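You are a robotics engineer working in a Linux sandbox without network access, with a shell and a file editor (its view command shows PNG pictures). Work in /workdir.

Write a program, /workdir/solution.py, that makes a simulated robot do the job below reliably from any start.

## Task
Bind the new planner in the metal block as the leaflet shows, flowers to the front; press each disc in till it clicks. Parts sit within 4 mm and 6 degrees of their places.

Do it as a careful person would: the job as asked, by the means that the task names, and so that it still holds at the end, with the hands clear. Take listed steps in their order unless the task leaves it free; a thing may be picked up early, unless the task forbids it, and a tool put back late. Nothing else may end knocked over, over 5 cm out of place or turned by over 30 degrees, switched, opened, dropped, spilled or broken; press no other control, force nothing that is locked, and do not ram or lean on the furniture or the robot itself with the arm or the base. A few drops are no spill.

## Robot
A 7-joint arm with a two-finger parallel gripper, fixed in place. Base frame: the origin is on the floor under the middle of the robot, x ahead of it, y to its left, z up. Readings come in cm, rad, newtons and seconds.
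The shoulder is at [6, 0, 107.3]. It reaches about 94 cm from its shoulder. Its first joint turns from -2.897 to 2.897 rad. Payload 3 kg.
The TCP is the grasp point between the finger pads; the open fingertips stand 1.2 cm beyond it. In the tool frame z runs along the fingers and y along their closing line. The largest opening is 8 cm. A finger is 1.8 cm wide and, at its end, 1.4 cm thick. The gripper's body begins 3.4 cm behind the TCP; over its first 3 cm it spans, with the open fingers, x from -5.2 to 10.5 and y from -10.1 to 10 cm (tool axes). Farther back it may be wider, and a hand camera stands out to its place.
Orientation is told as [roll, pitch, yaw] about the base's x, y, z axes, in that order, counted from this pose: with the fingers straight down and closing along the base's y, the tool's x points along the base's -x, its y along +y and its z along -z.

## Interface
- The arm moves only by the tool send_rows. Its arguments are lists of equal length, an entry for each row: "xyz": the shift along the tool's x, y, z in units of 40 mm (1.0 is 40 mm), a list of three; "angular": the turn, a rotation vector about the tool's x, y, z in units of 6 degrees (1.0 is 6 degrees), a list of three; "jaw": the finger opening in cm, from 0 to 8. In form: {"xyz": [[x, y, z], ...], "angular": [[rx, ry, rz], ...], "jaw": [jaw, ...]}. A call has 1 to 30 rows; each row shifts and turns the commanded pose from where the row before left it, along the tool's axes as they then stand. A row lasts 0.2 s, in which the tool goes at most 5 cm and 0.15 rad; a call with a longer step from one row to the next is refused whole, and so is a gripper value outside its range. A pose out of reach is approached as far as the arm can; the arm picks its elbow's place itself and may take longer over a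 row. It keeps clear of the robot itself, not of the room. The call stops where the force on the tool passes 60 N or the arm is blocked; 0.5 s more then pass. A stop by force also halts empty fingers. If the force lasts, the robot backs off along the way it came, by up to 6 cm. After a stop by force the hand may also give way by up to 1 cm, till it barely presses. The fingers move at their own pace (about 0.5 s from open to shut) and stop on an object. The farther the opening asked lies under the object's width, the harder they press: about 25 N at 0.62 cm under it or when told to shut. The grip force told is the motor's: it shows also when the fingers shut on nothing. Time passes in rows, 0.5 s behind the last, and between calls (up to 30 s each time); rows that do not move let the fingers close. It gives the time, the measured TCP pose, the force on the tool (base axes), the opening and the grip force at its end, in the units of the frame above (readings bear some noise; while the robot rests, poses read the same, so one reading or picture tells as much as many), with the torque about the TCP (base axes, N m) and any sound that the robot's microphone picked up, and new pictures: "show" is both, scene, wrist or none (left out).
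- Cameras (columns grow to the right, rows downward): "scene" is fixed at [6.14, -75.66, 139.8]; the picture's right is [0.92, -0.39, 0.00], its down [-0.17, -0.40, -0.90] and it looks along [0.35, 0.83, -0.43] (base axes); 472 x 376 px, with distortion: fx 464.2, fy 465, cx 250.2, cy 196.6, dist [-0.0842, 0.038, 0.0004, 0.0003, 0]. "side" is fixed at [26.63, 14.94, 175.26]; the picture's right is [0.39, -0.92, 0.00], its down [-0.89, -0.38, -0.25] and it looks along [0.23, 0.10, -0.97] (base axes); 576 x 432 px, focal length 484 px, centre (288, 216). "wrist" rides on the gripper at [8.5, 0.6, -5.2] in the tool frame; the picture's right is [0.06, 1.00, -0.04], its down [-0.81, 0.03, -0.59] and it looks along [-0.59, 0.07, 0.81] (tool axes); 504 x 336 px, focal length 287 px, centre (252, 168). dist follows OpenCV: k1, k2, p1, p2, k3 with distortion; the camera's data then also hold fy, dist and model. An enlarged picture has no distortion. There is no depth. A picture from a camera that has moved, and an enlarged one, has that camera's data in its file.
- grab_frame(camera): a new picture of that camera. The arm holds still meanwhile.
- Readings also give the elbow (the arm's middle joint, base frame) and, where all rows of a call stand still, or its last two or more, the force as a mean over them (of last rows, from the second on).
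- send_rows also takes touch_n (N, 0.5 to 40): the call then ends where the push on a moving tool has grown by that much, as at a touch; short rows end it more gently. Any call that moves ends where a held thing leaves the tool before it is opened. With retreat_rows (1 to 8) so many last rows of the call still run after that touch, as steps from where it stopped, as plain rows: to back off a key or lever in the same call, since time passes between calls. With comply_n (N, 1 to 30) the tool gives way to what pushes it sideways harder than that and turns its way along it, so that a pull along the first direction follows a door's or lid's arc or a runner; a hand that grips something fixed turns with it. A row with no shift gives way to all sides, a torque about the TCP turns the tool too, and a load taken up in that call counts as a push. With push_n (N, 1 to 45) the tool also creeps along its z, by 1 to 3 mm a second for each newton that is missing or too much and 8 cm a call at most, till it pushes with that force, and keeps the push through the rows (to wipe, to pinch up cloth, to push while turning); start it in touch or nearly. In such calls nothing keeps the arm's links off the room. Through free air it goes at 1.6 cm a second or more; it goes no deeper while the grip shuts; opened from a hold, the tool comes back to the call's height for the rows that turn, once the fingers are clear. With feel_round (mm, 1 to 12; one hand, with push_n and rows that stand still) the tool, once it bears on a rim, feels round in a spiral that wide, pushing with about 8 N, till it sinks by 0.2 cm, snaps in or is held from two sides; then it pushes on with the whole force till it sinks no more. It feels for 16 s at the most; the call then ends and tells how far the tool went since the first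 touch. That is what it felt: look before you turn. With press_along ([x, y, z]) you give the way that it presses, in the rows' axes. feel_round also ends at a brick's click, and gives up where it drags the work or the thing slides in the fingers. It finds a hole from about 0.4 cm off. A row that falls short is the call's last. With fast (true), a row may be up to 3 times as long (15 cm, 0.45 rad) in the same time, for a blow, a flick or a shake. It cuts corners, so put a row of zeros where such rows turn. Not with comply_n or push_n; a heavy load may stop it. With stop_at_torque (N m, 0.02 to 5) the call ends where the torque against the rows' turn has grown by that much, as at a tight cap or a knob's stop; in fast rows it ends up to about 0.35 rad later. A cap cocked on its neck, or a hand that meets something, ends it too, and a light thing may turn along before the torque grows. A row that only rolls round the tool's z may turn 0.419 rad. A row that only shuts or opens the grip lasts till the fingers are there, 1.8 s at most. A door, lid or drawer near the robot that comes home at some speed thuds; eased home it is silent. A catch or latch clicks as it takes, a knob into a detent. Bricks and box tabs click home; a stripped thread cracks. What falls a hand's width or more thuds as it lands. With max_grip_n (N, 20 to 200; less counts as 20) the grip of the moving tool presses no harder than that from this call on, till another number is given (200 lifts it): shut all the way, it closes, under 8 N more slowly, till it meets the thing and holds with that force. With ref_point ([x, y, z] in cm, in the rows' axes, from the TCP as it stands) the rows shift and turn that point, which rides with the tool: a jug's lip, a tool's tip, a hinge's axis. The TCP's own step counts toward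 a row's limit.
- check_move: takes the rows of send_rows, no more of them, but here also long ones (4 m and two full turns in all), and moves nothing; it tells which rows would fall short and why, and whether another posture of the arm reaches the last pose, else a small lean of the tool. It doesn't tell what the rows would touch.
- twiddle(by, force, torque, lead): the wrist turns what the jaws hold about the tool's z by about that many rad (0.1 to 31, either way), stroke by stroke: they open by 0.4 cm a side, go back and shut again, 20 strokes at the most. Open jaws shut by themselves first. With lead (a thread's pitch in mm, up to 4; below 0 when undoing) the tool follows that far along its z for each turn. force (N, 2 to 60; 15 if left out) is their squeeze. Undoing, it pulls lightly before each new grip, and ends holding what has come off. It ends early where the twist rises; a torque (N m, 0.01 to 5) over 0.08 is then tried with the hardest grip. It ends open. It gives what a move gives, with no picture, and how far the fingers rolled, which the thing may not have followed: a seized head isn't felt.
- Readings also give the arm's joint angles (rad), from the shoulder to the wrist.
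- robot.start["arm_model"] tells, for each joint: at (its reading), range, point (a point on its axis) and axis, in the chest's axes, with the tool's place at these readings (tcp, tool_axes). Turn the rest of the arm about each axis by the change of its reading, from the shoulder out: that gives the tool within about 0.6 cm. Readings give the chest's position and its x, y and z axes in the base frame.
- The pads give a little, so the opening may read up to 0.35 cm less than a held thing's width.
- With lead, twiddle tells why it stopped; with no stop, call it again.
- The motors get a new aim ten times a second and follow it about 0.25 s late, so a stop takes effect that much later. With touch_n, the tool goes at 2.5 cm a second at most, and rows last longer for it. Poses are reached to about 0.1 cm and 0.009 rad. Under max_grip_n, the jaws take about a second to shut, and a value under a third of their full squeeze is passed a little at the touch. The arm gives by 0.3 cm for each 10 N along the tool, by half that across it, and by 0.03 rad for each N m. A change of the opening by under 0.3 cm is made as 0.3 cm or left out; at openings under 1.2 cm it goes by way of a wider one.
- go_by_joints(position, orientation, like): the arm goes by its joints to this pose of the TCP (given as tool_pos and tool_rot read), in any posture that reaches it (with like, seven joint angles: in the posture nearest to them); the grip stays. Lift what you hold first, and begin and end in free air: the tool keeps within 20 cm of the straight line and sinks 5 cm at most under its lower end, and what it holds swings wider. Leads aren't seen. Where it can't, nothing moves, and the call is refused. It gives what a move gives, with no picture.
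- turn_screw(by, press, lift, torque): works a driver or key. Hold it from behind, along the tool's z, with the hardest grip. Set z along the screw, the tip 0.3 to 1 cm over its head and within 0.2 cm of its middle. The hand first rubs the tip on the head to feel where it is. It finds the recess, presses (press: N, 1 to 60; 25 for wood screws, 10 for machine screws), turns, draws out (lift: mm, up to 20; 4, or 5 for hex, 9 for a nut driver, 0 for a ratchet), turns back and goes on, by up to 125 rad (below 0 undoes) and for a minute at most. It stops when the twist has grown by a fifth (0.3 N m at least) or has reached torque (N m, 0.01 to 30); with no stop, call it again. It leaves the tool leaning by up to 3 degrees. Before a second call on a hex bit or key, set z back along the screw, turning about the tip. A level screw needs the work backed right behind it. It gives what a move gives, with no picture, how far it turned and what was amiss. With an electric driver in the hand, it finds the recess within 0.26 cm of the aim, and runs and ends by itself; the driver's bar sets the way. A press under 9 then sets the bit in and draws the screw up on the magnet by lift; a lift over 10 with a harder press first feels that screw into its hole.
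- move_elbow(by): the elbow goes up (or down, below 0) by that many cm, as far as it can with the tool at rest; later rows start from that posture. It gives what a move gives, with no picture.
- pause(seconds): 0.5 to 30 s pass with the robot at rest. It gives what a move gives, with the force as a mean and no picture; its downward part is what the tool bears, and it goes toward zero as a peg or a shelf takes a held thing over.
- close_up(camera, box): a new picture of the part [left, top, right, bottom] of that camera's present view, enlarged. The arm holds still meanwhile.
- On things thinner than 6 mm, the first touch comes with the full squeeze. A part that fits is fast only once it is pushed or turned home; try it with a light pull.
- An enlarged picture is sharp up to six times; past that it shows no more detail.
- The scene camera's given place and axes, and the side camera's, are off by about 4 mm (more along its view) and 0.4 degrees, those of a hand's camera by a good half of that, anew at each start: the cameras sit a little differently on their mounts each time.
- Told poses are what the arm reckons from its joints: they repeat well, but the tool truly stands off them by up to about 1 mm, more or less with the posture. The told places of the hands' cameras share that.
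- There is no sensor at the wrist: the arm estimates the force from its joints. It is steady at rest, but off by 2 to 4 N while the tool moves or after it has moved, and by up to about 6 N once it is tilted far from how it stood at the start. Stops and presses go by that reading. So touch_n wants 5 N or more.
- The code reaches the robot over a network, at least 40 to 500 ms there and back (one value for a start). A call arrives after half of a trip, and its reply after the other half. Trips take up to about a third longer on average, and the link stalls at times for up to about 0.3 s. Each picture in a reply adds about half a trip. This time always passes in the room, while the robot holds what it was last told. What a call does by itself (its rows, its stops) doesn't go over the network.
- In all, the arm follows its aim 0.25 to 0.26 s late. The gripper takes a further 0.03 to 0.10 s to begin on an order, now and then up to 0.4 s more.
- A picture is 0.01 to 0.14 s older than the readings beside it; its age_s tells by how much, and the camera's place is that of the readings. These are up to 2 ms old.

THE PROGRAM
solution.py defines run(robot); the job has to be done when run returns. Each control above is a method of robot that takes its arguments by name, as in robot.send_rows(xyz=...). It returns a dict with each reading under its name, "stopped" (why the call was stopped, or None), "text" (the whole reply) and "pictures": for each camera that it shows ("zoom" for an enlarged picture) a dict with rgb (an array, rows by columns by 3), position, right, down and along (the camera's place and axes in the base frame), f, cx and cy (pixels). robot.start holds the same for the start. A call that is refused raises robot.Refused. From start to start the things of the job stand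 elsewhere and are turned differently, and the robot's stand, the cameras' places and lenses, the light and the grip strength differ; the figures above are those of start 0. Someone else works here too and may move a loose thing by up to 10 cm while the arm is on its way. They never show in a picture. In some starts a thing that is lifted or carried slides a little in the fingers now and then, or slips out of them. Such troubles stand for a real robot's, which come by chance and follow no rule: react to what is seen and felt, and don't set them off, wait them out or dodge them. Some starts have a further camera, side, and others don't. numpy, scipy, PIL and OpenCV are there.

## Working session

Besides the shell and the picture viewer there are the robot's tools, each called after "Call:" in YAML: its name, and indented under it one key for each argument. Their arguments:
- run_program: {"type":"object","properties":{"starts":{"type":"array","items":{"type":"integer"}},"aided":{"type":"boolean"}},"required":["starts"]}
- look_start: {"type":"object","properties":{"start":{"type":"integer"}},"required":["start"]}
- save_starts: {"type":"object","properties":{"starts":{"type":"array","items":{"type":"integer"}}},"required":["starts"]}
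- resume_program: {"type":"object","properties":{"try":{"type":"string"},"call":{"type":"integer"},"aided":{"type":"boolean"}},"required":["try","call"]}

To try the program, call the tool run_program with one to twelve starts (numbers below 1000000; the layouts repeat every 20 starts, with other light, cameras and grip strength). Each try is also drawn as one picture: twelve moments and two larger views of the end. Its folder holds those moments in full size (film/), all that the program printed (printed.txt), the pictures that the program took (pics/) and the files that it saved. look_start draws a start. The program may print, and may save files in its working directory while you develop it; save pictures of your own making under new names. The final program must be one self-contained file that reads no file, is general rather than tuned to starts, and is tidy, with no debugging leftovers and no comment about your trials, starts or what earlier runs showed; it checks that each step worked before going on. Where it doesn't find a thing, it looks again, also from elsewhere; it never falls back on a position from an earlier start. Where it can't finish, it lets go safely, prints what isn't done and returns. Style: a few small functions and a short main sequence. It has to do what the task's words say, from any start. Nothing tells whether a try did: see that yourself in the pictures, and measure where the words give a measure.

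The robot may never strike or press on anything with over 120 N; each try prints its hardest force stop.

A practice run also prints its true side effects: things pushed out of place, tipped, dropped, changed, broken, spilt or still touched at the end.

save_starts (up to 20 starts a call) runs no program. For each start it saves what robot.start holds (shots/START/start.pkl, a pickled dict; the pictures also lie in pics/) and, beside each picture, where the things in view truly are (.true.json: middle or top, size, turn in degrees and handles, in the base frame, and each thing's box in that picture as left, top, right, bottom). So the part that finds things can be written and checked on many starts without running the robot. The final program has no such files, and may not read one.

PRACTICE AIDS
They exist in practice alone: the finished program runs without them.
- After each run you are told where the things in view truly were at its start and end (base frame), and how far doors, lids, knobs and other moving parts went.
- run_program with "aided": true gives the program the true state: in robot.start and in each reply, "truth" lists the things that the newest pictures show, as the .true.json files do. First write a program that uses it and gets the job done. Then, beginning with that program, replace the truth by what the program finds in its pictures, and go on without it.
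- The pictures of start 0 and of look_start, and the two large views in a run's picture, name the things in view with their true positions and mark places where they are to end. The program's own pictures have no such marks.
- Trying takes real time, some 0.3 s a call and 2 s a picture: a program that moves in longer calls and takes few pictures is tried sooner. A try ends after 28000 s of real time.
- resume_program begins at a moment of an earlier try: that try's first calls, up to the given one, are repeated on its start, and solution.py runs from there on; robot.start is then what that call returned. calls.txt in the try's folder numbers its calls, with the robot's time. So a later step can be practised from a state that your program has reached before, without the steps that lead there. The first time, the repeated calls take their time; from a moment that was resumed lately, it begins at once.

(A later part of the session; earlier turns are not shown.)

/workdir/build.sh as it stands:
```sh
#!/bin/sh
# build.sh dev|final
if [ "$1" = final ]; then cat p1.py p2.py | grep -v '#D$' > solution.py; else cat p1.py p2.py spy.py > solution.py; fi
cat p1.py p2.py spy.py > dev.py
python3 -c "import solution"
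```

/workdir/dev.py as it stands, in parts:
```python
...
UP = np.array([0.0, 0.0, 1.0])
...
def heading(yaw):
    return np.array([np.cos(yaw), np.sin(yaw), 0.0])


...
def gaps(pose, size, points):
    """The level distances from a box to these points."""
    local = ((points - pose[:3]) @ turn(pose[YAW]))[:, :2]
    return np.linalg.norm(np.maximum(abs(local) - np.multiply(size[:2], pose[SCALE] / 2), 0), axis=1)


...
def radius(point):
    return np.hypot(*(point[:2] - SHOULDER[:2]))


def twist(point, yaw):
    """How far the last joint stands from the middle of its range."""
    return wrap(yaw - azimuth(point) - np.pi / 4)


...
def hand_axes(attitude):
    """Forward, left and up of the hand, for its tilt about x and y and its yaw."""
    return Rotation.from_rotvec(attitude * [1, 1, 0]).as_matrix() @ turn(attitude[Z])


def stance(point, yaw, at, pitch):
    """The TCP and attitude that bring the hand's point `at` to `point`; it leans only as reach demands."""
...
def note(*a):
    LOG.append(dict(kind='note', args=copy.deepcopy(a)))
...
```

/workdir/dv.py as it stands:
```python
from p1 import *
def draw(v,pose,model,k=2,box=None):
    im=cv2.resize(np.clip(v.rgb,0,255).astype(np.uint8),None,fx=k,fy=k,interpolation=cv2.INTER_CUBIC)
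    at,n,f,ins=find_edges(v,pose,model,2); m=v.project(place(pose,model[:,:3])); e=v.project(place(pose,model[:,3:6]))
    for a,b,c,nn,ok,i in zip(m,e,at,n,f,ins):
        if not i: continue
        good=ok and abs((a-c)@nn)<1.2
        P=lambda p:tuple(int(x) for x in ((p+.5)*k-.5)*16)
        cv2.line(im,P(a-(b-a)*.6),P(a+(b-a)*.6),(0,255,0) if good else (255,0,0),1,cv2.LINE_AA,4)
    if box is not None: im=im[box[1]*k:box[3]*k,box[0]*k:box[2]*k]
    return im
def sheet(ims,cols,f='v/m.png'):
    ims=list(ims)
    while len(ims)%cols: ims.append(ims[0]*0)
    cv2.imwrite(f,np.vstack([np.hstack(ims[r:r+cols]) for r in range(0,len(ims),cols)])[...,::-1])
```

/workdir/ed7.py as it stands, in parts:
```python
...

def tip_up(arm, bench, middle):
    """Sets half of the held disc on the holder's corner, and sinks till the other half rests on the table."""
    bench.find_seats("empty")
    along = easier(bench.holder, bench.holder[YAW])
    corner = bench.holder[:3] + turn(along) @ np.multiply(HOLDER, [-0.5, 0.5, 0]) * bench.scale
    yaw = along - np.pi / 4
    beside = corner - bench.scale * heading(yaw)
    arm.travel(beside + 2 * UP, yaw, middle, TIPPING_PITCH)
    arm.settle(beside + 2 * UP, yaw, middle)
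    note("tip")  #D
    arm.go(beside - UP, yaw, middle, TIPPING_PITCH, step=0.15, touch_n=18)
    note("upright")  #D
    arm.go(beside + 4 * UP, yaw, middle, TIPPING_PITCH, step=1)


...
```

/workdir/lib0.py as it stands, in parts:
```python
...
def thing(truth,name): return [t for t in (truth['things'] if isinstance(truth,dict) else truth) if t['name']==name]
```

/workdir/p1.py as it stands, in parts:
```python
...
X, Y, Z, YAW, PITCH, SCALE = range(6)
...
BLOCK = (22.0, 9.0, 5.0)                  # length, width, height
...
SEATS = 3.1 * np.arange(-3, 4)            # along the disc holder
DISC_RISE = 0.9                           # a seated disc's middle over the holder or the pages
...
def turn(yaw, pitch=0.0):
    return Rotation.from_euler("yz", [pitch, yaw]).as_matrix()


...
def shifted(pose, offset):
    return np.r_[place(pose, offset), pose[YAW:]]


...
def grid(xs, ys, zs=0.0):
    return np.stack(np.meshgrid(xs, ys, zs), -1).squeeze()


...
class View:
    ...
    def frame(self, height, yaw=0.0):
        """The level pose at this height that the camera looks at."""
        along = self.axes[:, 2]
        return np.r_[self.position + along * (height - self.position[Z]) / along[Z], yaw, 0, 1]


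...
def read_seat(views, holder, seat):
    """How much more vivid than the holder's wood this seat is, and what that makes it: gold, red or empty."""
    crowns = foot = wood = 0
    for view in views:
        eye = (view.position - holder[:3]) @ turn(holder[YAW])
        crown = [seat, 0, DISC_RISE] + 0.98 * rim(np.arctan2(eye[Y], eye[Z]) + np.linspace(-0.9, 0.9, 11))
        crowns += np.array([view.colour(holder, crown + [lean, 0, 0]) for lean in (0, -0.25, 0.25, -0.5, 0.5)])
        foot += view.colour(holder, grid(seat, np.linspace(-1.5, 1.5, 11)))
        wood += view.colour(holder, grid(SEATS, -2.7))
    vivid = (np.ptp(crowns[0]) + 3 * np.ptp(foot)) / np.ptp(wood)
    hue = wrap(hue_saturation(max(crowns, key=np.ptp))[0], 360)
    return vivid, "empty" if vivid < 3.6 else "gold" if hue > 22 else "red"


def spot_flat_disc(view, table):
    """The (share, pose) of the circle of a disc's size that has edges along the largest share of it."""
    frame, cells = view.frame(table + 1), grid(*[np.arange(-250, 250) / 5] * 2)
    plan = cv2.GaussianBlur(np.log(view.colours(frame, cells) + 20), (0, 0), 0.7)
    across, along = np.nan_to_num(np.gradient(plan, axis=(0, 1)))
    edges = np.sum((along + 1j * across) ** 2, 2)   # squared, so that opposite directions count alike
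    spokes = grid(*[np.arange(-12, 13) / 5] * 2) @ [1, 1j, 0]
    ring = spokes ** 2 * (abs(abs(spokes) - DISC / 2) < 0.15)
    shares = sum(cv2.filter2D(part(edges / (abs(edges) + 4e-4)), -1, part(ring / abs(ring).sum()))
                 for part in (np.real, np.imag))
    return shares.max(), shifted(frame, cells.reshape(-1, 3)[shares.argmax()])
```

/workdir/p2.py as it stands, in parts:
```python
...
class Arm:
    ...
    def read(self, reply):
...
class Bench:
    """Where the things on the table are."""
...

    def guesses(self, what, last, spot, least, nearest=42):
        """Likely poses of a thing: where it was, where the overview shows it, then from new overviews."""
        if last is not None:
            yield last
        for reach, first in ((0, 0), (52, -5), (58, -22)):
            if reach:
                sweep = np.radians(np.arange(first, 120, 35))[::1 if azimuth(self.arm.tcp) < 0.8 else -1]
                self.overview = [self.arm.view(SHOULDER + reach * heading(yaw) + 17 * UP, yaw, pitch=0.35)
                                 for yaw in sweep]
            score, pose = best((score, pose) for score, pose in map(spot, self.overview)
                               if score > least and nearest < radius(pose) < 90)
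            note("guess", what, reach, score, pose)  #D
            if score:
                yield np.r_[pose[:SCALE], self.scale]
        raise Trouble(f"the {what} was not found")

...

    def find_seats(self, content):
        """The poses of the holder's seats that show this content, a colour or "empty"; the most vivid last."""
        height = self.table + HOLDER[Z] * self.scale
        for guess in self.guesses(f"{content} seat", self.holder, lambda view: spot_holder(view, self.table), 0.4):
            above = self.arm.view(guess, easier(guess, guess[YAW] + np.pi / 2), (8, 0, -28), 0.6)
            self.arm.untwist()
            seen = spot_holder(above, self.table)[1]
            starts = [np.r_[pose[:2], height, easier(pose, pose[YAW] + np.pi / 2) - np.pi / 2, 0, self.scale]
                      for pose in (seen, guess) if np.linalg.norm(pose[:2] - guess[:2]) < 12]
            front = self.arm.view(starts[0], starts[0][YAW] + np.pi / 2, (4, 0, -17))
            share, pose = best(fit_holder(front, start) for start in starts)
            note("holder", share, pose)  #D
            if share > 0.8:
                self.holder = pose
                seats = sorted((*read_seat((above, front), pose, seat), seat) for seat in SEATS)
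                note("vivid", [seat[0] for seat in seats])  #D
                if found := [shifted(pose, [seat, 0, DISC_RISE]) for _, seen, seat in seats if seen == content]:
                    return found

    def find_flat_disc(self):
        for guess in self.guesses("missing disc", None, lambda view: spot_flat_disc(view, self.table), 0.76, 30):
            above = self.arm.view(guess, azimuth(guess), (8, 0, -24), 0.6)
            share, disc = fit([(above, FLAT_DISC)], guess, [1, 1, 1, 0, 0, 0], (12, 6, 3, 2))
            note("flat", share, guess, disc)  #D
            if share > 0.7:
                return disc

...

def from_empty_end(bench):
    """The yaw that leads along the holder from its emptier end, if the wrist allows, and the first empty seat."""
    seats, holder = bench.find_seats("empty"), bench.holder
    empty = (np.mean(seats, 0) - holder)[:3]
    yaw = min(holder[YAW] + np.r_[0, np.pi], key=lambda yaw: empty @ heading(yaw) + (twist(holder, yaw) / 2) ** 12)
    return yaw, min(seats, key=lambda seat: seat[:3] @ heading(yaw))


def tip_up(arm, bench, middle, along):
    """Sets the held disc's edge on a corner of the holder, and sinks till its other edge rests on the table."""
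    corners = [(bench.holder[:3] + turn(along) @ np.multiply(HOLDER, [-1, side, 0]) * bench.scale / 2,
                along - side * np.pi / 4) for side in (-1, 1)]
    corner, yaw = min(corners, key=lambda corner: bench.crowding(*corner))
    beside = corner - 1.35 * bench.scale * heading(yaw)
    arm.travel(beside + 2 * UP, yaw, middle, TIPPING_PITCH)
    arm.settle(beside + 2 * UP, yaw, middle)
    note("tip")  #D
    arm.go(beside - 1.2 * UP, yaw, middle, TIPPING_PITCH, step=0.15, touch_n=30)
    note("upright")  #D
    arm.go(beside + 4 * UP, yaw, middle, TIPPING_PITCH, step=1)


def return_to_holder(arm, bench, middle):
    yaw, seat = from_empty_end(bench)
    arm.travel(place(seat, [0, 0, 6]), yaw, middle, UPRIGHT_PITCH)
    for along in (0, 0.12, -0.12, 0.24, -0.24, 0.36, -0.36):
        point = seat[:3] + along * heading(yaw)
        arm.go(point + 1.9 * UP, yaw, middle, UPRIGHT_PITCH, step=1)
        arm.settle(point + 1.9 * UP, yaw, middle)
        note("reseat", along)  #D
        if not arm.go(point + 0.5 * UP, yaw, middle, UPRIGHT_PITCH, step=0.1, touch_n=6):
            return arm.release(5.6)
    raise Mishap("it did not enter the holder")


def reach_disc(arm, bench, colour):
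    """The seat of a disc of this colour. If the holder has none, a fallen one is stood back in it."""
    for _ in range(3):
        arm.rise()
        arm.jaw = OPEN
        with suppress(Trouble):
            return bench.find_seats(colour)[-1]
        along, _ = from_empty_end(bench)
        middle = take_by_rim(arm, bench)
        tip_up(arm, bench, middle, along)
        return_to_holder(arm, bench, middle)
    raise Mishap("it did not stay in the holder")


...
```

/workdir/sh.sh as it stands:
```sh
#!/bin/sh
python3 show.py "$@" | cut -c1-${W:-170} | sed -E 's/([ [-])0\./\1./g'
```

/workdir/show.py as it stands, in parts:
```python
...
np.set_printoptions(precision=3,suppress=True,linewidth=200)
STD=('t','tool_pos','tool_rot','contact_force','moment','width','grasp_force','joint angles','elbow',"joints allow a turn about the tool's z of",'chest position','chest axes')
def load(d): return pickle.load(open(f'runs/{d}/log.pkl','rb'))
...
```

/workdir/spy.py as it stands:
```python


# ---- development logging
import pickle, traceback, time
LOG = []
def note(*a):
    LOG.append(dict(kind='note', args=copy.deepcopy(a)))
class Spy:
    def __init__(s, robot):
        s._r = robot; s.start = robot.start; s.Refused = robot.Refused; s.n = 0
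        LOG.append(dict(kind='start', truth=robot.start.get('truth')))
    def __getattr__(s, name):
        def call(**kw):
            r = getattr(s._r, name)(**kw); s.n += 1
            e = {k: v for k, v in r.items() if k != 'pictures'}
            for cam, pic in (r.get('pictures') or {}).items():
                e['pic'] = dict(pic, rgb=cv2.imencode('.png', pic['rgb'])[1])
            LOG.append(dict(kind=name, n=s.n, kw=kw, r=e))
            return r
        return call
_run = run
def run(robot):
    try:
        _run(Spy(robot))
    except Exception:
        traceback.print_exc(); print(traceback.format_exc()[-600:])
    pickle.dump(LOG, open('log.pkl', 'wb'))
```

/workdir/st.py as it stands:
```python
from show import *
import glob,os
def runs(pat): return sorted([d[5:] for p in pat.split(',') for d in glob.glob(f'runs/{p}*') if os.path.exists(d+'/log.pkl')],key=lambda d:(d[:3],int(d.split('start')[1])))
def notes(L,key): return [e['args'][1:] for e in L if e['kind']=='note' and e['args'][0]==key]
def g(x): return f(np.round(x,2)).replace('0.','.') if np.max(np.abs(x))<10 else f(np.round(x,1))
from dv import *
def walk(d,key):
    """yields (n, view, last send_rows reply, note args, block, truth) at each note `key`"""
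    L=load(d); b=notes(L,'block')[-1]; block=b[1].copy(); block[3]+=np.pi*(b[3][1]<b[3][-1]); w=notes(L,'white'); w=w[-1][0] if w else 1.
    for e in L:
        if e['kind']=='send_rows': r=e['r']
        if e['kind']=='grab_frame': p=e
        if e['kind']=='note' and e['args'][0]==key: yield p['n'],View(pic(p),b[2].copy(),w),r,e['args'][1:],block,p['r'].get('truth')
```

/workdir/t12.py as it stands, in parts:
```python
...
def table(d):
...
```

```bash
cd /workdir; sed -i "s/^STD=('t',/STD=('hardest press of base, trunk or arm so far','stops so far','t',/" show.py; ls shots | head -30 | tr '\n' ' '; cat > t51.py <<'E'
from st import *
from lib0 import thing
import dev
seen={}
for d in runs('036,044,047,028,025,024'):
    k=int(d.split('start')[1])%20
    if k in seen: continue
    L=load(d); T={}
    for e in L:
        for t in (e.get('truth') or e.get('r',{}).get('truth') or []): T.setdefault(t['name'],t)
    if notes(L,'holder'): seen[k]=(T,notes(L,'holder')[0][1],notes(L,'block')[-1][1])
pickle.dump(seen,open('v/lay.pkl','wb'))
for k,(T,h,b) in sorted(seen.items()):
    lf=T.get('leaflet'); o=f'{k:2d} r{dev.radius(h):.0f}'
    for yaw in h[3]+np.r_[0,np.pi]:
        o+=f' | tw{dev.twist(h,yaw):+.1f}'
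        for s in (-9.3,0,9.3):
            seat=h[:3]+s*heading(yaw)+.9*UP; tcp,att=dev.stance(seat,yaw,[0,0,-.95],-.68); ax=dev.hand_axes(att)
            aside=np.cross(ax[:,2],np.cross(tcp-dev.SHOULDER,ax[:,2])); fl=tcp+20.7*ax[:,2]; w=fl-8.8*aside/np.linalg.norm(aside)
            P=np.array([fl,w]); gb=gaps(b,(19,4),P).min(); gl=gaps(np.r_[lf['centre'],np.radians(lf['yaw']),0,1],lf['size'],P).min() if lf else 99
            o+=f' {gb:.0f}/{gl:.0f}'
        o+=f' h{w[2]-b[2]+5:.0f}'
    print(o)
E
python3 t51.py
```

```text
0 1 10 11 12 13 14 15 16 17 18 19 2 3 4 5 6 7 8 9  0 r50 | tw-3.0 11/8 15/13 19/19 h23 | tw+0.1 33/37 26/30 20/24 h18
 1 r48 | tw-2.3 7/24 8/27 13/31 h21 | tw+0.8 37/48 29/41 20/35 h21
 2 r67 | tw-2.5 5/11 12/15 20/19 h21 | tw+0.6 43/36 35/29 26/23 h20
 3 r65 | tw-1.8 20/35 20/36 19/37 h18 | tw+1.4 35/43 28/40 22/39 h23
 4 r50 | tw-1.8 9/23 16/20 23/17 h18 | tw+1.4 44/9 37/11 29/14 h23
 5 r51 | tw-1.9 2/29 11/28 20/29 h19 | tw+1.3 43/45 34/39 26/33 h23
 6 r68 | tw-1.9 4/22 12/24 21/26 h19 | tw+1.2 44/36 36/30 27/27 h22
 7 r52 | tw-3.0 11/12 5/20 8/28 h23 | tw+0.1 27/52 19/43 12/35 h18
 8 r69 | tw-1.3 15/38 20/32 27/26 h16 | tw+1.8 41/20 38/17 32/20 h24
 9 r71 | tw-2.3 2/12 10/12 19/18 h20 | tw+0.9 43/42 34/33 25/25 h21
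10 r76 | tw-2.5 0/9 4/8 12/12 h21 | tw+0.7 36/37 28/28 19/19 h20
11 r50 | tw-1.9 16/34 17/35 18/36 h19 | tw+1.2 37/40 30/38 23/37 h22
12 r66 | tw-2.6 5/6 13/11 20/16 h21 | tw+0.6 42/33 33/26 26/21 h20
13 r63 | tw-1.6 20/37 15/32 13/28 h17 | tw+1.6 29/32 24/28 17/27 h24
14 r61 | tw-1.9 0/27 7/23 15/20 h19 | tw+1.3 38/23 31/18 23/17 h23
15 r54 | tw-2.1 6/30 15/29 24/29 h20 | tw+1.0 49/40 40/34 32/30 h22
16 r54 | tw-2.1 0/13 2/11 11/9 h20 | tw+1.1 34/29 25/21 16/14 h22
17 r53 | tw-2.3 1/27 9/28 18/29 h20 | tw+0.9 43/42 35/35 26/31 h21
18 r51 | tw-2.1 7/29 16/29 24/30 h19 | tw+1.1 48/46 39/39 30/34 h22
19 r58 | tw-2.6 8/5 8/5 12/8 h22 | tw+0.5 32/34 24/25 16/16 h19
```

```bash
cd /workdir && cat > t52.py <<'E'
from st import *
A=np.concatenate([np.ravel([n[0] for n in notes(load(d),'vivid')]) for d in runs('046,047')])
print(len(A),np.histogram(A,[0,2,2.5,3,3.3,3.6,4,4.5,5,6,8,99])[0])
E
python3 t52.py; cat t32.py; cat h2.py
```

```text
672 [162 115  27   0   0   0   0   1  47 178 142]
from t12 import *
R=pickle.load(open('v/seats.pkl','rb')); F=np.array([r[5] for r in R]); dist=np.array([r[3] for r in R]); full=dist<.6; empty=dist>2.6
S=F.sum(1); viv=(np.ptp(S[:,0],axis=1)+np.ptp(S[:,1],axis=1))/np.ptp(S[:,2],axis=1)
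feats={'viv':viv,'footviv':np.ptp(S[:,1],axis=1)/np.ptp(S[:,2],axis=1),'footmax':S[:,1].max(1)/S[:,2].max(1),'viv/woodmax':(np.ptp(S[:,0],axis=1)+np.ptp(S[:,1],axis=1))/S[:,2].max(1),
'minfoot':(F[:,:,1].max(2)/F[:,:,2].max(2)).min(1),'footviv/woodmax':np.ptp(S[:,1],axis=1)/S[:,2].max(1),'minfootviv':(np.ptp(F[:,:,1],axis=2)/F[:,:,2].max(2)).min(1)}
print(full.sum(),empty.sum())
for k,v in feats.items(): print(k,'empty',g(np.percentile(v[empty],[50,99,99.9,100])),'full',g(np.percentile(v[full],[0,.1,1,50])))
for k in (2,3,4,6):
    v=(np.ptp(S[:,0],axis=1)+k*np.ptp(S[:,1],axis=1))/np.ptp(S[:,2],axis=1); print(k,g(v[empty].max()),g(v[full].min()),g(v[full].min()/v[empty].max()))
v=np.sqrt(np.ptp(S[:,0],axis=1)*np.ptp(S[:,1],axis=1))/np.ptp(S[:,2],axis=1); print('geo',g(v[empty].max()),g(v[full].min()),g(v[full].min()/v[empty].max()))
h=wrap(hue_saturation(S[full,0])[0],360); print(g(h[h<17].min()),g(h[h<17].max()),g(h[h>17].min()),g(h.max()))
print(np.histogram(h,np.arange(-16,52,4))[0])
H=wrap(hue_saturation(F[:,:,:2])[0],360); idx=np.flatnonzero(full)
for i in idx[(h>12)&(h<34)][:40]: print(R[i][:2],g(R[i][2]),np.round(H[i]).ravel(),g(wrap(hue_saturation(S[i,0])[0],360)),'w',R[i][4],np.round(F[i,:,0]).astype(int).tolist())

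_id,_bd=insert_disc,bind_disc
_dropped=set(); _rng=None
def insert_disc(arm,bench,notch,middle):
    global _rng
    if _rng is None: _rng=np.random.default_rng(int(bench.block[0]*1000)%9999)
    k=[n for _,n in DISCS].index(notch)
    if k in(1,3,5,6) and k not in _dropped:
        _dropped.add(k); u=_rng.uniform(-.25,.75); note('DROP',u)
        if u<0: arm.go(arm.tcp+(1+4*u)*15*UP,arm.attitude[Z]); arm.jaw=1.5; arm.taken_at=None; arm.rise()
        else:
            arm.rise(); a=arm.tcp.copy(); b=np.r_[bench.block[:2],arm.safe_height]; y=arm.attitude[Z]
            arm.go(a+u*(b-a),y+u*wrap(bench.across()-y)); arm.jaw=1.5; arm.taken_at=None; arm.go(b,bench.across())
        arm.grip(1.5); raise Mishap('fake')
    return _id(arm,bench,notch,middle)
def bind_disc(arm,bench,*a):
    try: _bd(arm,bench,*a)
    except Trouble as t: print('LOST',t); arm.put_back()
```

```bash
cd /workdir && cat > ed20.py <<'E'
def rep(f,a,b):
    s=open(f).read(); assert s.count(a)==1,(a,s.count(a)); open(f,'w').write(s.replace(a,b))
rep('p2.py','''    def guesses(self, what''','''    def along_holder(self):
        """The hand's yaw along the holder: toward the block if the wrist allows, so that it has room to lean back."""
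        holder, way = self.holder, (self.block - self.holder)[:3]
        return max(holder[YAW] + np.r_[0, np.pi], key=lambda yaw: way @ heading(yaw) - twist(holder, yaw) ** 4)

    def guesses(self, what''')
rep('p2.py','''    def find_seats(self, content):
        """The poses of the holder's seats that show this content, a colour or "empty"; the most vivid last."""''','''    def find_seat(self, content):
        """The pose of the first seat along the holder that shows this content, a colour or "empty"."""''')
rep('p2.py','''                seats = sorted((*read_seat((above, front), pose, seat), seat) for seat in SEATS)
                note("vivid", [seat[0] for seat in seats])  #D
                if found := [shifted(pose, [seat, 0, DISC_RISE]) for _, seen, seat in seats if seen == content]:
                    return found
''','''                for seat in SEATS * np.cos(self.along_holder() - pose[YAW]):
                    if read_seat((above, front), pose, seat) == content:
                        return shifted(pose, [seat, 0, DISC_RISE])
''')
rep('p1.py','''    """How much more vivid than the holder's wood this seat is, and what that makes it: gold, red or empty."""''','''    """What this seat of the holder shows: gold, red or, if it is hardly more vivid than the wood, empty."""''')
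rep('p1.py','''    return vivid, "empty" if''','''    note("vivid", vivid)  #D
    return "empty" if''')
s=open('p2.py').read(); a=s.index('def from_empty_end'); b=s.index('def tip_up'); open('p2.py','w').write(s[:a]+s[b:])
rep('p2.py','''def tip_up(arm, bench, middle, along):
    """Sets the held disc's edge on a corner of the holder, and sinks till its other edge rests on the table."""
''','''def tip_up(arm, bench, middle):
    """Sets the held disc's edge on a corner of the holder, and sinks till its other edge rests on the table."""
    along = bench.along_holder()
''')
rep('p2.py','''    yaw, seat = from_empty_end(bench)
''','''    seat, yaw = bench.find_seat("empty"), bench.along_holder()
''')
rep('p2.py','''            return bench.find_seats(colour)[-1]
        along, _ = from_empty_end(bench)
''','''            return bench.find_seat(colour)
''')
rep('p2.py',"tip_up(arm, bench, middle, along)\n","tip_up(arm, bench, middle)\n")
E
python3 ed20.py && ./build.sh dev; python3 - <<'E'
import pickle,dev,numpy as np
from types import SimpleNamespace as N
for k,(T,h,b) in sorted(pickle.load(open('v/lay.pkl','rb')).items()):
    y=dev.Bench.along_holder(N(holder=h,block=b)); print(k,round(dev.twist(h,y),1),round((b-h)[:3]@dev.heading(y)),end=' | ')
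E
cat mk.py; cat e14.py
```

```text
0 0.1 16 | 1 0.8 24 | 2 0.6 25 | 3 1.4 16 | 4 1.4 27 | 5 1.3 25 | 6 1.2 35 | 7 0.1 12 | 8 1.8 24 | 9 0.9 31 | 10 0.7 19 | 11 1.2 21 | 12 0.6 25 | 13 1.6 13 | 14 1.3 23 | 15 1.0 31 | 16 1.1 22 | 17 0.9 26 | 18 1.1 33 | 19 0.5 20 | # mk.py RUN : prints a restore(robot) that rebuilds arm and bench of that run, for resume experiments
from st import *
L=load(sys.argv[1]); b=notes(L,'block')[-1]; block=b[1].copy(); block[3]+=np.pi*(b[3][1]<b[3][-1]); w=notes(L,'white')[-1][0]
H=[a[1] for a in notes(L,'holder') if a[0]>.8][0]
print(f'''
def restore(robot):
    arm=Arm.__new__(Arm); arm.robot=robot; arm.jaw=8.; arm.taken_at=None; arm.snaps=arm.pops=0; arm.read(robot.start)
    arm.mount=np.array({b[2].tolist()}); arm.white=np.array({w.tolist()}); arm.eye=np.array([-8.5,.6,5.2])
    bench=Bench(arm); bench.block=np.array({block.tolist()}); bench.scale=bench.block[5]; bench.table=bench.block[2]-5*bench.scale
    bench.holder=np.array({H.tolist()}); arm.safe_height=bench.table+29
    return arm,bench
''')

def _run(robot):
    arm,bench=restore(robot)
    bench.filled=[n for _,n in DISCS[:DONE]]; arm.snaps=DONE
    try:
        for colour,notch in DISCS[DONE:DONE+1]:
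            note("DISC", colour, notch); bind_disc(arm,bench,colour,notch)
    except Trouble as t: print(t); arm.put_back()
    arm.rise()
```

```bash
cd /workdir && cat p1.py p2.py h2.py spy.py > solution.py && python3 -c "import solution"
```

```text
(no output)
```

Call:
run_program:
  starts: [338,334,330,336,325,333]
  aided: true

```text
start 338: the program ran to its end; ended at 1443 s after 905 calls; force stops 0; side effects: bind disc4 was dropped, not set down; picture: runs/048_start338/film.png
truly, at the start (base frame, cm): binding block middle [35.7, 44.1, 77.4], turned 46.0 degrees; front cover middle [23.9, 74.0, 81.9], turned -51.0 degrees; pink section middle [27.3, 76.7, 81.5], turned -51.0 degrees; yellow section middle [17.5, 68.8, 81.5], turned 129.0 degrees; blue section middle [30.5, 79.4, 81.5], turned -51.0 degrees; back cover middle [20.7, 71.3, 81.9], turned -51.0 degrees; binding disc middle [48.5, 25.0, 77.6], turned -55.0 degrees; binding disc middle [56.1, 14.4, 77.6], turned -55.0 degrees; binding disc middle [50.4, 22.4, 77.6], turned -55.0 degrees; binding disc middle [58.0, 11.8, 77.6], turned -55.0 degrees; binding disc middle [52.3, 19.7, 77.6], turned -55.0 degrees; binding disc middle [59.9, 9.1, 77.6], turned -55.0 degrees; binding disc middle [54.2, 17.1, 77.6], turned -55.0 degrees
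truly, at the end (base frame, cm): binding block middle [35.7, 44.1, 77.4], turned 46.0 degrees; front cover middle [37.0, 42.9, 81.9], turned 46.0 degrees; pink section middle [36.4, 43.5, 82.3], turned -134.0 degrees; yellow section middle [35.8, 44.1, 82.3], turned 46.0 degrees; blue section middle [35.1, 44.7, 82.3], turned -134.0 degrees; back cover middle [34.5, 45.3, 81.9], turned -134.0 degrees; binding disc middle [37.7, 46.0, 89.4], turned 46.0 degrees; binding disc middle [56.5, 14.4, 77.6], turned -53.0 degrees; binding disc middle [33.9, 42.2, 89.4], turned 46.0 degrees; binding disc middle [49.0, 22.6, 76.9], turned 131.0 degrees; binding disc middle [55.6, 16.1, 77.9], turned 127.0 degrees; binding disc middle [32.1, 40.3, 89.4], turned 46.0 degrees; binding disc middle [30.2, 38.4, 89.4], turned 46.0 degrees; page rack middle [23.4, 73.6, 76.5], turned -51.0 degrees
The back cover: it slipped from the fingers.
A gold disc: fake.
A gold disc: it did not enter the holder.
A gold disc: fake.
A gold disc: the fingers met something.
A gold disc: the fingers met something.
A gold disc: the fingers met something.
A gold disc: the fingers met something.
LOST a gold disc is not in its notch
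A red disc: fake.
A red disc: the fingers met something.
A red disc: the fingers met something.
A red disc: the fingers met something.
A red disc: the fingers met something.
A red disc: the fingers met something.
LOST a red disc is not in its notch
A red disc: the fingers missed it.
A red disc: the fingers met something.
A red disc: the fingers missed it.
A red disc: the fingers missed it.
A red disc: the fingers met something.
A red disc: the fingers missed it.
LOST a red disc is not in its notch

start 334: the program ran to its end; ended at 1231 s after 681 calls; force stops 0; side effects: bind disc3 was dropped, not set down; picture: runs/048_start334/film.png
truly, at the start (base frame, cm): binding block middle [32.3, 48.6, 76.2], turned -137.0 degrees; front cover middle [16.7, 69.1, 80.5], turned -62.0 degrees; pink section middle [23.8, 72.8, 80.1], turned 118.0 degrees; yellow section middle [9.8, 65.5, 80.1], turned 118.0 degrees; blue section middle [20.3, 71.0, 80.1], turned 118.0 degrees; back cover middle [13.2, 67.2, 80.5], turned -62.0 degrees; binding disc middle [44.5, 42.3, 76.4], turned 158.0 degrees; binding disc middle [55.8, 37.9, 76.4], turned -19.0 degrees; binding disc middle [47.3, 41.2, 76.4], turned 158.0 degrees; binding disc middle [58.7, 36.7, 76.4], turned 158.0 degrees; binding disc middle [50.2, 40.1, 76.4], turned 158.0 degrees; binding disc middle [61.5, 35.6, 76.4], turned 158.0 degrees; binding disc middle [53.0, 39.0, 76.4], turned 158.0 degrees; page rack middle [16.8, 69.1, 75.4], turned -62.0 degrees
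truly, at the end (base frame, cm): binding block middle [32.4, 48.7, 76.2], turned -137.0 degrees; front cover middle [31.3, 49.8, 80.5], turned -137.0 degrees; pink section middle [31.9, 49.2, 80.8], turned 43.0 degrees; yellow section middle [32.4, 48.6, 80.8], turned 43.0 degrees; blue section middle [33.0, 48.0, 80.8], turned 43.0 degrees; back cover middle [33.4, 47.5, 80.5], turned -137.0 degrees; binding disc middle [30.6, 46.9, 87.5], turned -137.0 degrees; binding disc middle [32.4, 48.6, 87.5], turned 43.0 degrees; binding disc middle [34.2, 50.3, 87.5], turned -137.0 degrees; binding disc middle [52.4, 40.8, 75.8], turned -111.0 degrees; binding disc middle [38.4, 44.9, 74.0], turned 159.0 degrees; binding disc middle [36.1, 52.0, 87.5], turned -137.0 degrees; binding disc middle [37.9, 53.7, 87.5], turned -137.0 degrees; page rack middle [16.8, 69.1, 75.4], turned -62.0 degrees; leaflet middle [57.0, 74.7, 87.9], turned -44.0 degrees; disc rack middle [53.0, 39.0, 74.7], turned -22.0 degrees
A gold disc: fake.
LOST a fallen disc lies out of the hand's reach
A red disc: fake.
A red disc: the fingers missed it.
A red disc: the fingers missed it.
A red disc: the fingers missed it.
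A red disc: the fingers missed it.
A red disc: the fingers missed it.
A red disc: the fingers missed it.
LOST a red disc is not in its notch

start 330: the program ran to its end; ended at 831 s after 553 calls; force stops 0; side effects: bind disc3 on the floor; bind disc4 on the floor; picture: runs/048_start330/film.png
truly, at the start (base frame, cm): binding block middle [50.9, 48.6, 77.0], turned 7.0 degrees; front cover middle [36.7, 68.9, 81.5], turned -59.0 degrees; pink section middle [44.0, 73.3, 81.1], turned 121.0 degrees; yellow section middle [40.4, 71.1, 81.1], turned -59.0 degrees; blue section middle [29.6, 64.7, 81.1], turned -59.0 degrees; back cover middle [33.2, 66.9, 81.5], turned -59.0 degrees; binding disc middle [69.2, 45.4, 77.2], turned -69.0 degrees; binding disc middle [73.8, 33.3, 77.2], turned -69.0 degrees; binding disc middle [70.3, 42.3, 77.2], turned -69.0 degrees; binding disc middle [75.0, 30.2, 77.2], turned -69.0 degrees; binding disc middle [71.5, 39.3, 77.2], turned -69.0 degrees; binding disc middle [76.1, 27.2, 77.2], turned -70.0 degrees; binding disc middle [72.7, 36.3, 77.2], turned -69.0 degrees; disc rack middle [72.8, 36.3, 75.3], turned -69.0 degrees
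truly, at the end (base frame, cm): binding block middle [50.9, 48.6, 77.0], turned 7.0 degrees; front cover middle [51.1, 46.9, 81.5], turned 7.0 degrees; pink section middle [51.0, 47.7, 81.9], turned 7.0 degrees; yellow section middle [50.9, 48.6, 81.9], turned -173.0 degrees; blue section middle [50.8, 49.4, 81.9], turned -173.0 degrees; back cover middle [50.7, 50.3, 81.5], turned -173.0 degrees; binding disc middle [53.5, 49.0, 88.9], turned 7.0 degrees; binding disc middle [50.9, 48.6, 88.9], turned 7.0 degrees; binding disc middle [48.3, 48.3, 88.9], turned 7.0 degrees; binding disc middle [99.5, 38.9, 2.7], turned -69.0 degrees; binding disc middle [117.5, 27.8, 0.6], turned -65.0 degrees; binding disc middle [45.6, 48.0, 88.9], turned 7.0 degrees; binding disc middle [43.0, 47.7, 88.9], turned 7.0 degrees; page rack middle [36.3, 68.6, 76.2], turned -60.0 degrees; leaflet middle [72.4, 72.8, 86.9], turned -56.0 degrees
A gold disc: fake.
LOST the missing disc was not found
A red disc: fake.
LOST the missing disc was not found

start 336: the program ran to its end; ended at 1256 s after 783 calls; force stops 0; side effects: none; picture: runs/048_start336/film.png
truly, at the start (base frame, cm): binding block middle [33.9, 42.4, 76.5], turned 90.0 degrees; front cover middle [8.3, 62.7, 80.6], turned -56.0 degrees; pink section middle [14.7, 67.2, 80.3], turned 124.0 degrees; yellow section middle [11.6, 65.0, 80.3], turned -56.0 degrees; blue section middle [2.0, 58.4, 80.3], turned -56.0 degrees; back cover middle [5.1, 60.5, 80.6], turned -56.0 degrees; binding disc middle [54.1, 27.0, 76.7], turned -42.0 degrees; binding disc middle [56.4, 25.0, 76.7], turned -42.0 degrees; binding disc middle [47.5, 33.0, 76.7], turned 140.0 degrees; binding disc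 middle [45.3, 35.0, 76.7], turned -42.0 degrees; binding disc middle [58.6, 23.0, 76.7], turned -42.0 degrees; binding disc middle [49.7, 31.0, 76.7], turned -42.0 degrees; binding disc middle [51.9, 29.0, 76.7], turned 138.0 degrees; page rack middle [8.4, 62.8, 75.7], turned -56.0 degrees; leaflet middle [50.2, 62.3, 87.3], turned -55.0 degrees
truly, at the end (base frame, cm): binding block middle [33.9, 42.4, 76.5], turned 90.0 degrees; front cover middle [35.4, 42.4, 80.6], turned 90.0 degrees; pink section middle [34.6, 42.4, 81.0], turned 90.0 degrees; yellow section middle [33.8, 42.4, 81.0], turned -90.0 degrees; blue section middle [33.1, 42.4, 81.0], turned -90.0 degrees; back cover middle [32.3, 42.4, 80.6], turned -90.0 degrees; binding disc middle [33.8, 40.0, 87.5], turned 90.0 degrees; binding disc middle [33.8, 37.5, 87.5], turned 90.0 degrees; binding disc middle [33.8, 49.8, 87.5], turned -90.0 degrees; binding disc middle [33.8, 42.4, 87.5], turned 90.0 degrees; binding disc middle [33.8, 35.1, 87.5], turned 90.0 degrees; binding disc middle [50.6, 27.9, 76.0], turned -133.0 degrees; binding disc middle [33.8, 44.9, 87.5], turned -90.0 degrees; page rack middle [8.2, 62.7, 75.7], turned -55.0 degrees; leaflet middle [51.2, 63.1, 87.3], turned -52.0 degrees; disc rack middle [51.9, 29.4, 74.9], turned -42.0 degrees
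A gold disc: fake.
A gold disc: fake.
A red disc: fake.
A red disc: fake.
A red disc: the fingers missed it.
A red disc: the fingers missed it.
A red disc: the fingers missed it.
A red disc: the fingers missed it.
A red disc: the fingers missed it.
LOST a red disc is not in its notch

start 325: the program ran to its end; ended at 1432 s after 805 calls; force stops 0; side effects: none; picture: runs/048_start325/film.png
truly, at the start (base frame, cm): binding block middle [33.1, 43.6, 75.6], turned 44.0 degrees; front cover middle [6.4, 63.6, 80.1], turned -60.0 degrees; pink section middle [17.2, 69.9, 79.8], turned 120.0 degrees; yellow section middle [2.7, 61.4, 79.8], turned 120.0 degrees; blue section middle [13.5, 67.8, 79.8], turned 120.0 degrees; back cover middle [10.0, 65.7, 80.1], turned -60.0 degrees; binding disc middle [42.8, 29.8, 75.8], turned -34.0 degrees; binding disc middle [53.6, 22.6, 75.8], turned -34.0 degrees; binding disc middle [45.5, 28.0, 75.8], turned -34.0 degrees; binding disc middle [56.3, 20.8, 75.8], turned -34.0 degrees; binding disc middle [48.2, 26.2, 75.8], turned -34.0 degrees; binding disc middle [59.0, 19.0, 75.8], turned -34.0 degrees; binding disc middle [50.9, 24.4, 75.8], turned -34.0 degrees; disc rack middle [50.8, 24.3, 74.0], turned -34.0 degrees; page rack middle [9.9, 65.6, 74.8], turned -60.0 degrees
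truly, at the end (base frame, cm): binding block middle [33.1, 43.6, 75.6], turned 44.0 degrees; front cover middle [34.2, 42.5, 80.1], turned 44.0 degrees; pink section middle [33.7, 43.0, 80.5], turned 44.0 degrees; yellow section middle [33.1, 43.7, 80.5], turned 44.0 degrees; blue section middle [32.5, 44.2, 80.5], turned 44.0 degrees; back cover middle [32.0, 44.8, 80.1], turned -136.0 degrees; binding disc middle [35.0, 45.5, 87.6], turned 44.0 degrees; binding disc middle [36.9, 47.4, 87.6], turned 44.0 degrees; binding disc middle [31.2, 41.8, 87.6], turned 45.0 degrees; binding disc middle [33.1, 43.7, 87.6], turned 45.0 degrees; binding disc middle [77.1, 43.5, 73.2], turned 3.0 degrees; binding disc middle [29.3, 40.0, 87.6], turned 45.0 degrees; binding disc middle [27.4, 38.1, 87.6], turned 45.0 degrees; page rack middle [10.1, 65.7, 74.8], turned -60.0 degrees; leaflet middle [46.3, 78.0, 87.3], turned -44.0 degrees
A gold disc: fake.
A gold disc: the fingers missed it.
A gold disc: the fingers missed it.
A gold disc: the fingers missed it.
A gold disc: the fingers missed it.
A gold disc: the fingers missed it.
A gold disc: the fingers missed it.
LOST a gold disc is not in its notch
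A red disc: fake.
A red disc: fake.

start 333: the program ran to its end; ended at 818 s after 549 calls; force stops 0; side effects: none; picture: runs/048_start333/film.png
truly, at the start (base frame, cm): binding block middle [73.4, 21.4, 76.6], turned 105.0 degrees; front cover middle [66.2, 48.3, 80.6], turned -85.0 degrees; pink section middle [69.9, 48.7, 80.3], turned -85.0 degrees; yellow section middle [58.8, 47.7, 80.3], turned 95.0 degrees; blue section middle [73.6, 49.0, 80.3], turned -85.0 degrees; back cover middle [62.4, 48.0, 80.6], turned -85.0 degrees; binding disc middle [72.7, -5.5, 76.8], turned 134.0 degrees; binding disc middle [68.7, -1.4, 76.8], turned 134.0 degrees; binding disc middle [64.7, 2.7, 76.8], turned 134.0 degrees; binding disc middle [62.7, 4.8, 76.8], turned 134.0 degrees; binding disc middle [66.7, 0.7, 76.8], turned 134.0 degrees; binding disc middle [74.7, -7.6, 76.8], turned 134.0 degrees; binding disc middle [70.7, -3.5, 76.8], turned -47.0 degrees
truly, at the end (base frame, cm): binding block middle [73.4, 21.4, 76.6], turned 105.0 degrees; front cover middle [74.9, 21.8, 80.6], turned 105.0 degrees; pink section middle [74.2, 21.6, 81.0], turned -75.0 degrees; yellow section middle [73.4, 21.4, 81.0], turned 105.0 degrees; blue section middle [72.7, 21.2, 81.0], turned -75.0 degrees; back cover middle [72.0, 21.0, 80.6], turned -75.0 degrees; binding disc middle [75.3, 14.6, 87.2], turned 105.0 degrees; binding disc middle [22.5, -6.3, 4.8], turned -12.0 degrees; binding disc middle [72.8, 23.7, 87.2], turned 106.0 degrees; binding disc middle [73.4, 21.4, 87.2], turned 106.0 degrees; binding disc middle [74.0, 19.1, 87.2], turned 106.0 degrees; binding disc middle [74.7, 16.9, 87.2], turned 106.0 degrees; binding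 disc middle [74.3, 10.1, 76.3], turned 107.0 degrees; leaflet middle [94.3, 34.5, 86.6], turned -72.0 degrees; disc rack middle [68.7, -1.4, 75.2], turned -46.0 degrees; page rack middle [65.6, 48.3, 75.9], turned -83.0 degrees
A gold disc: fake.
LOST the missing disc was not found
A red disc: fake.
LOST the missing disc was not found
```

```bash
cd /workdir && ./build.sh dev; cat > t53.py <<'E'
# outcome of each deliberate or real disc drop
from st import *
from lib0 import thing
for d in runs(sys.argv[1]):
    L=load(d); H=[a[1] for a in notes(L,'holder') if a[0]>.8]
    if not H: continue
    h=H[0]; b=notes(L,'block')[-1][1]; table=b[2]-5*b[5]; pend=None; known=[]; cur=''
    for e in L:
        n=e.get('n',0) or (n if 'n' in dir() else 0)
        if e['kind']=='note' and e['args'][0] in('PAGE','DISC'): cur=e['args'][1]
        if e['kind']=='note' and e['args'][0]=='DROP': pend=[n,f"u{e['args'][1]:.2f}",0]
        if e['kind']=='send_rows':
            r=e['r']
            if e['kw']['jaw'][-1]>0: t0=r['t']; p0=np.array(r['tool_pos'])
            elif 'left the tool' in r['text'] and ' ' not in cur: pend=[n,f"REAL t+{r['t']-t0:.1f} z+{r['tool_pos'][2]-p0[2]:.0f} xy{np.linalg.norm((r['tool_pos']-p0)[:2]):.0f}",0]
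        if pend and e['kind']=='grab_frame' and e['r'].get('truth'):
            pend[2]+=1; odd=[]
            for t in thing(e['r']['truth'],'binding disc'):
                c=np.array(t['centre']); l=(c-h[:3])@turn(h[3])
                if c[2]>table+10 or (abs(l[1])<.6 and abs(l[2]-.9)<.3 and np.abs(l[0]/h[5]-SEATS).min()<.4) or any(np.linalg.norm(c-k)<.6 for k in known): continue
                odd.append(f"holder{g(l.round(1))} z{c[2]-table:.1f} gapB{gaps(b,BLOCK,c[None])[0]:.0f}"); known.append(c)
            if odd or pend[2]>(1 if 'REAL' in pend[1] and 'xy0' in pend[1] else 16): print(d,*pend[:2],*odd); pend=None
E
python3 t53.py 02,03,04 | grep -v " u[-0-9]"; python3 t53.py 048
```

```text
024_start201 225 REAL t+2.5 z+3 xy0
028_start157 471 REAL t+5.5 z+25 xy11 holder[2.8 -9.6 -1.8] z0.1 gapB25
028_start224 301 REAL t+6.7 z+25 xy31 holder[90.4 -100.7 -73.5] z-71.7 gapB158
036_start224 280 REAL t+6.6 z+24 xy28 holder[-24.7 3.2 -1.5] z0.3 gapB3
036_start255 320 REAL t+6.7 z+24 xy14 holder[-19. 5.5 -1.6] z0.2 gapB7
048_start325 255 u0.13 holder[9.5 29.4 -1.8] z0.1 gapB31
048_start325 643 u-0.05 holder[11.3 30.4 -1.8] z0.1 gapB33
048_start325 702 u0.50 holder[-2.2 22.6 -1.8] z0.1 gapB17
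048_start330 270 u0.16 holder[23.8 38.8 -75.6] z-73.7 gapB57
048_start330 457 u0.22 holder[7.1 16.2 -73.5] z-71.6 gapB29
048_start333 264 u0.68 holder[-4.3 12. 0.3] z2.0 gapB1
048_start333 447 u0.67 holder[-28.9 -36.4 -71.2] z-69.5 gapB52
048_start334 252 u0.35 holder[-15.9 0.1 -1.5] z0.2 gapB2
048_start334 516 u0.34 holder[-1.4 1.4 .3] z2.0 gapB15
048_start336 334 u0.66 holder[-13.2 6.6 -1.6] z0.2 gapB8
048_start336 519 u0.25 holder[-8. -14.9 -1.6] z0.2 gapB8
048_start336 668 u0.16 holder[-.2 -1.7 .1] z1.9 gapB13
048_start338 295 u0.42 holder[-15.1 3. -1.6] z0.3 gapB13
048_start338 557 u-0.01 holder[.7 . 1.6] z3.5 gapB28
048_start338 680 u0.22 holder[-7.7 -1. .3] z2.2 gapB19Traceback (most recent call last):
  File "/workdir/t53.py", line 7, in <module>
    h=H[0]; b=notes(L,'block')[-1][1]; table=b[2]-5*b[5]; pend=None; known=[]; cur=''
              ~~~~~~~~~~~~~~~~^^^^
IndexError: list index out of range
```

```bash
cd /workdir && ./sh.sh 048_start325 330 460 | grep -E "DISC|flat|rolled|tip|reseat|upright|DROP|stopped" | cut -c1-120 | head -30; python3 t26.py 048_start325 | cut -c1-250;  python3 t26.py 048_start338 | cut -c1-250
```

```text
357 flat 1. [74.457 43.095 74.136 . . 1.043] [74.388 43.246 75.141 . . 1.043]
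406 flat .935 [74.98 43.417 74.136 . . 1.043] [75.184 43.31 75.055 . . 1.043]
415   > 722.9 [75.23, 43.4, 74.77] [-.101, -.094, 1.36] F [-1.0, .2, -.1] w 5.59 ["stopped in row 21: the force on the t
451 flat .935 [75.297 43.529 74.136 . . 1.043] [75.467 43.258 75.06 . . 1.043]
459   > 807.4 [75.56, 43.25, 74.78] [-.103, -.107, 1.361] F [-1.5, -2.0, .9] w 5.59 ["stopped in row 20: the force on th
048_start325 
  @356 share1. err[-.61 -.45 1.94]
  @405 share.94 err[-.62 -.39 1.85] stop@415
  @450 share.94 err[-.63 -.34 1.86] stop@459
  @494 share.84 err[-.62 -.43 1.79] stop@502
  @537 share1. err[-.66 -.43 1.86] stop@545
  @580 share.94 err[-.66 -.41 1.82] stop@587
  @738 share1. err[-.1 -.04 .81] stop@746 rim0[-.04 -.04 .05] disc @753[. . 1.] upright seat0 stop@765 seat0.12 stop@767 seat-0.12
048_start338 
  @411 share.87 err[-.06 -.01 -.38] stop@419 rim0[-.02 -.05 .02] disc @428[. . 1.] upright seat0 stop@443 seat0.12 stop@446 seat-0.12 stop@448 seat0.24 stop@451 seat-0.24 stop@453 seat0.36 stop@456 seat-0.36 stop@460 stop@462
  @507 share.84 err[-.04 -.11 .81] stop@514 rim0[.04 -.02 .02] upright seat0
```

```bash
cd /workdir && python3 - <<'E'
def rep(f,a,b):
    s=open(f).read(); assert s.count(a)==1,(a,s.count(a)); open(f,'w').write(s.replace(a,b))
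rep('p1.py',"view.frame(table + 1), grid(*[np.arange(-250, 250)","view.frame(table + 0.4), grid(*[np.arange(-250, 250)")
rep('p2.py',"guess, [1, 1, 1, 0, 0, 0], (12, 6, 3, 2))","guess, [1, 1, 0, 0, 0, 0.03], (12, 6, 3, 2))")
E
./build.sh dev
```

```text
(no output)
```

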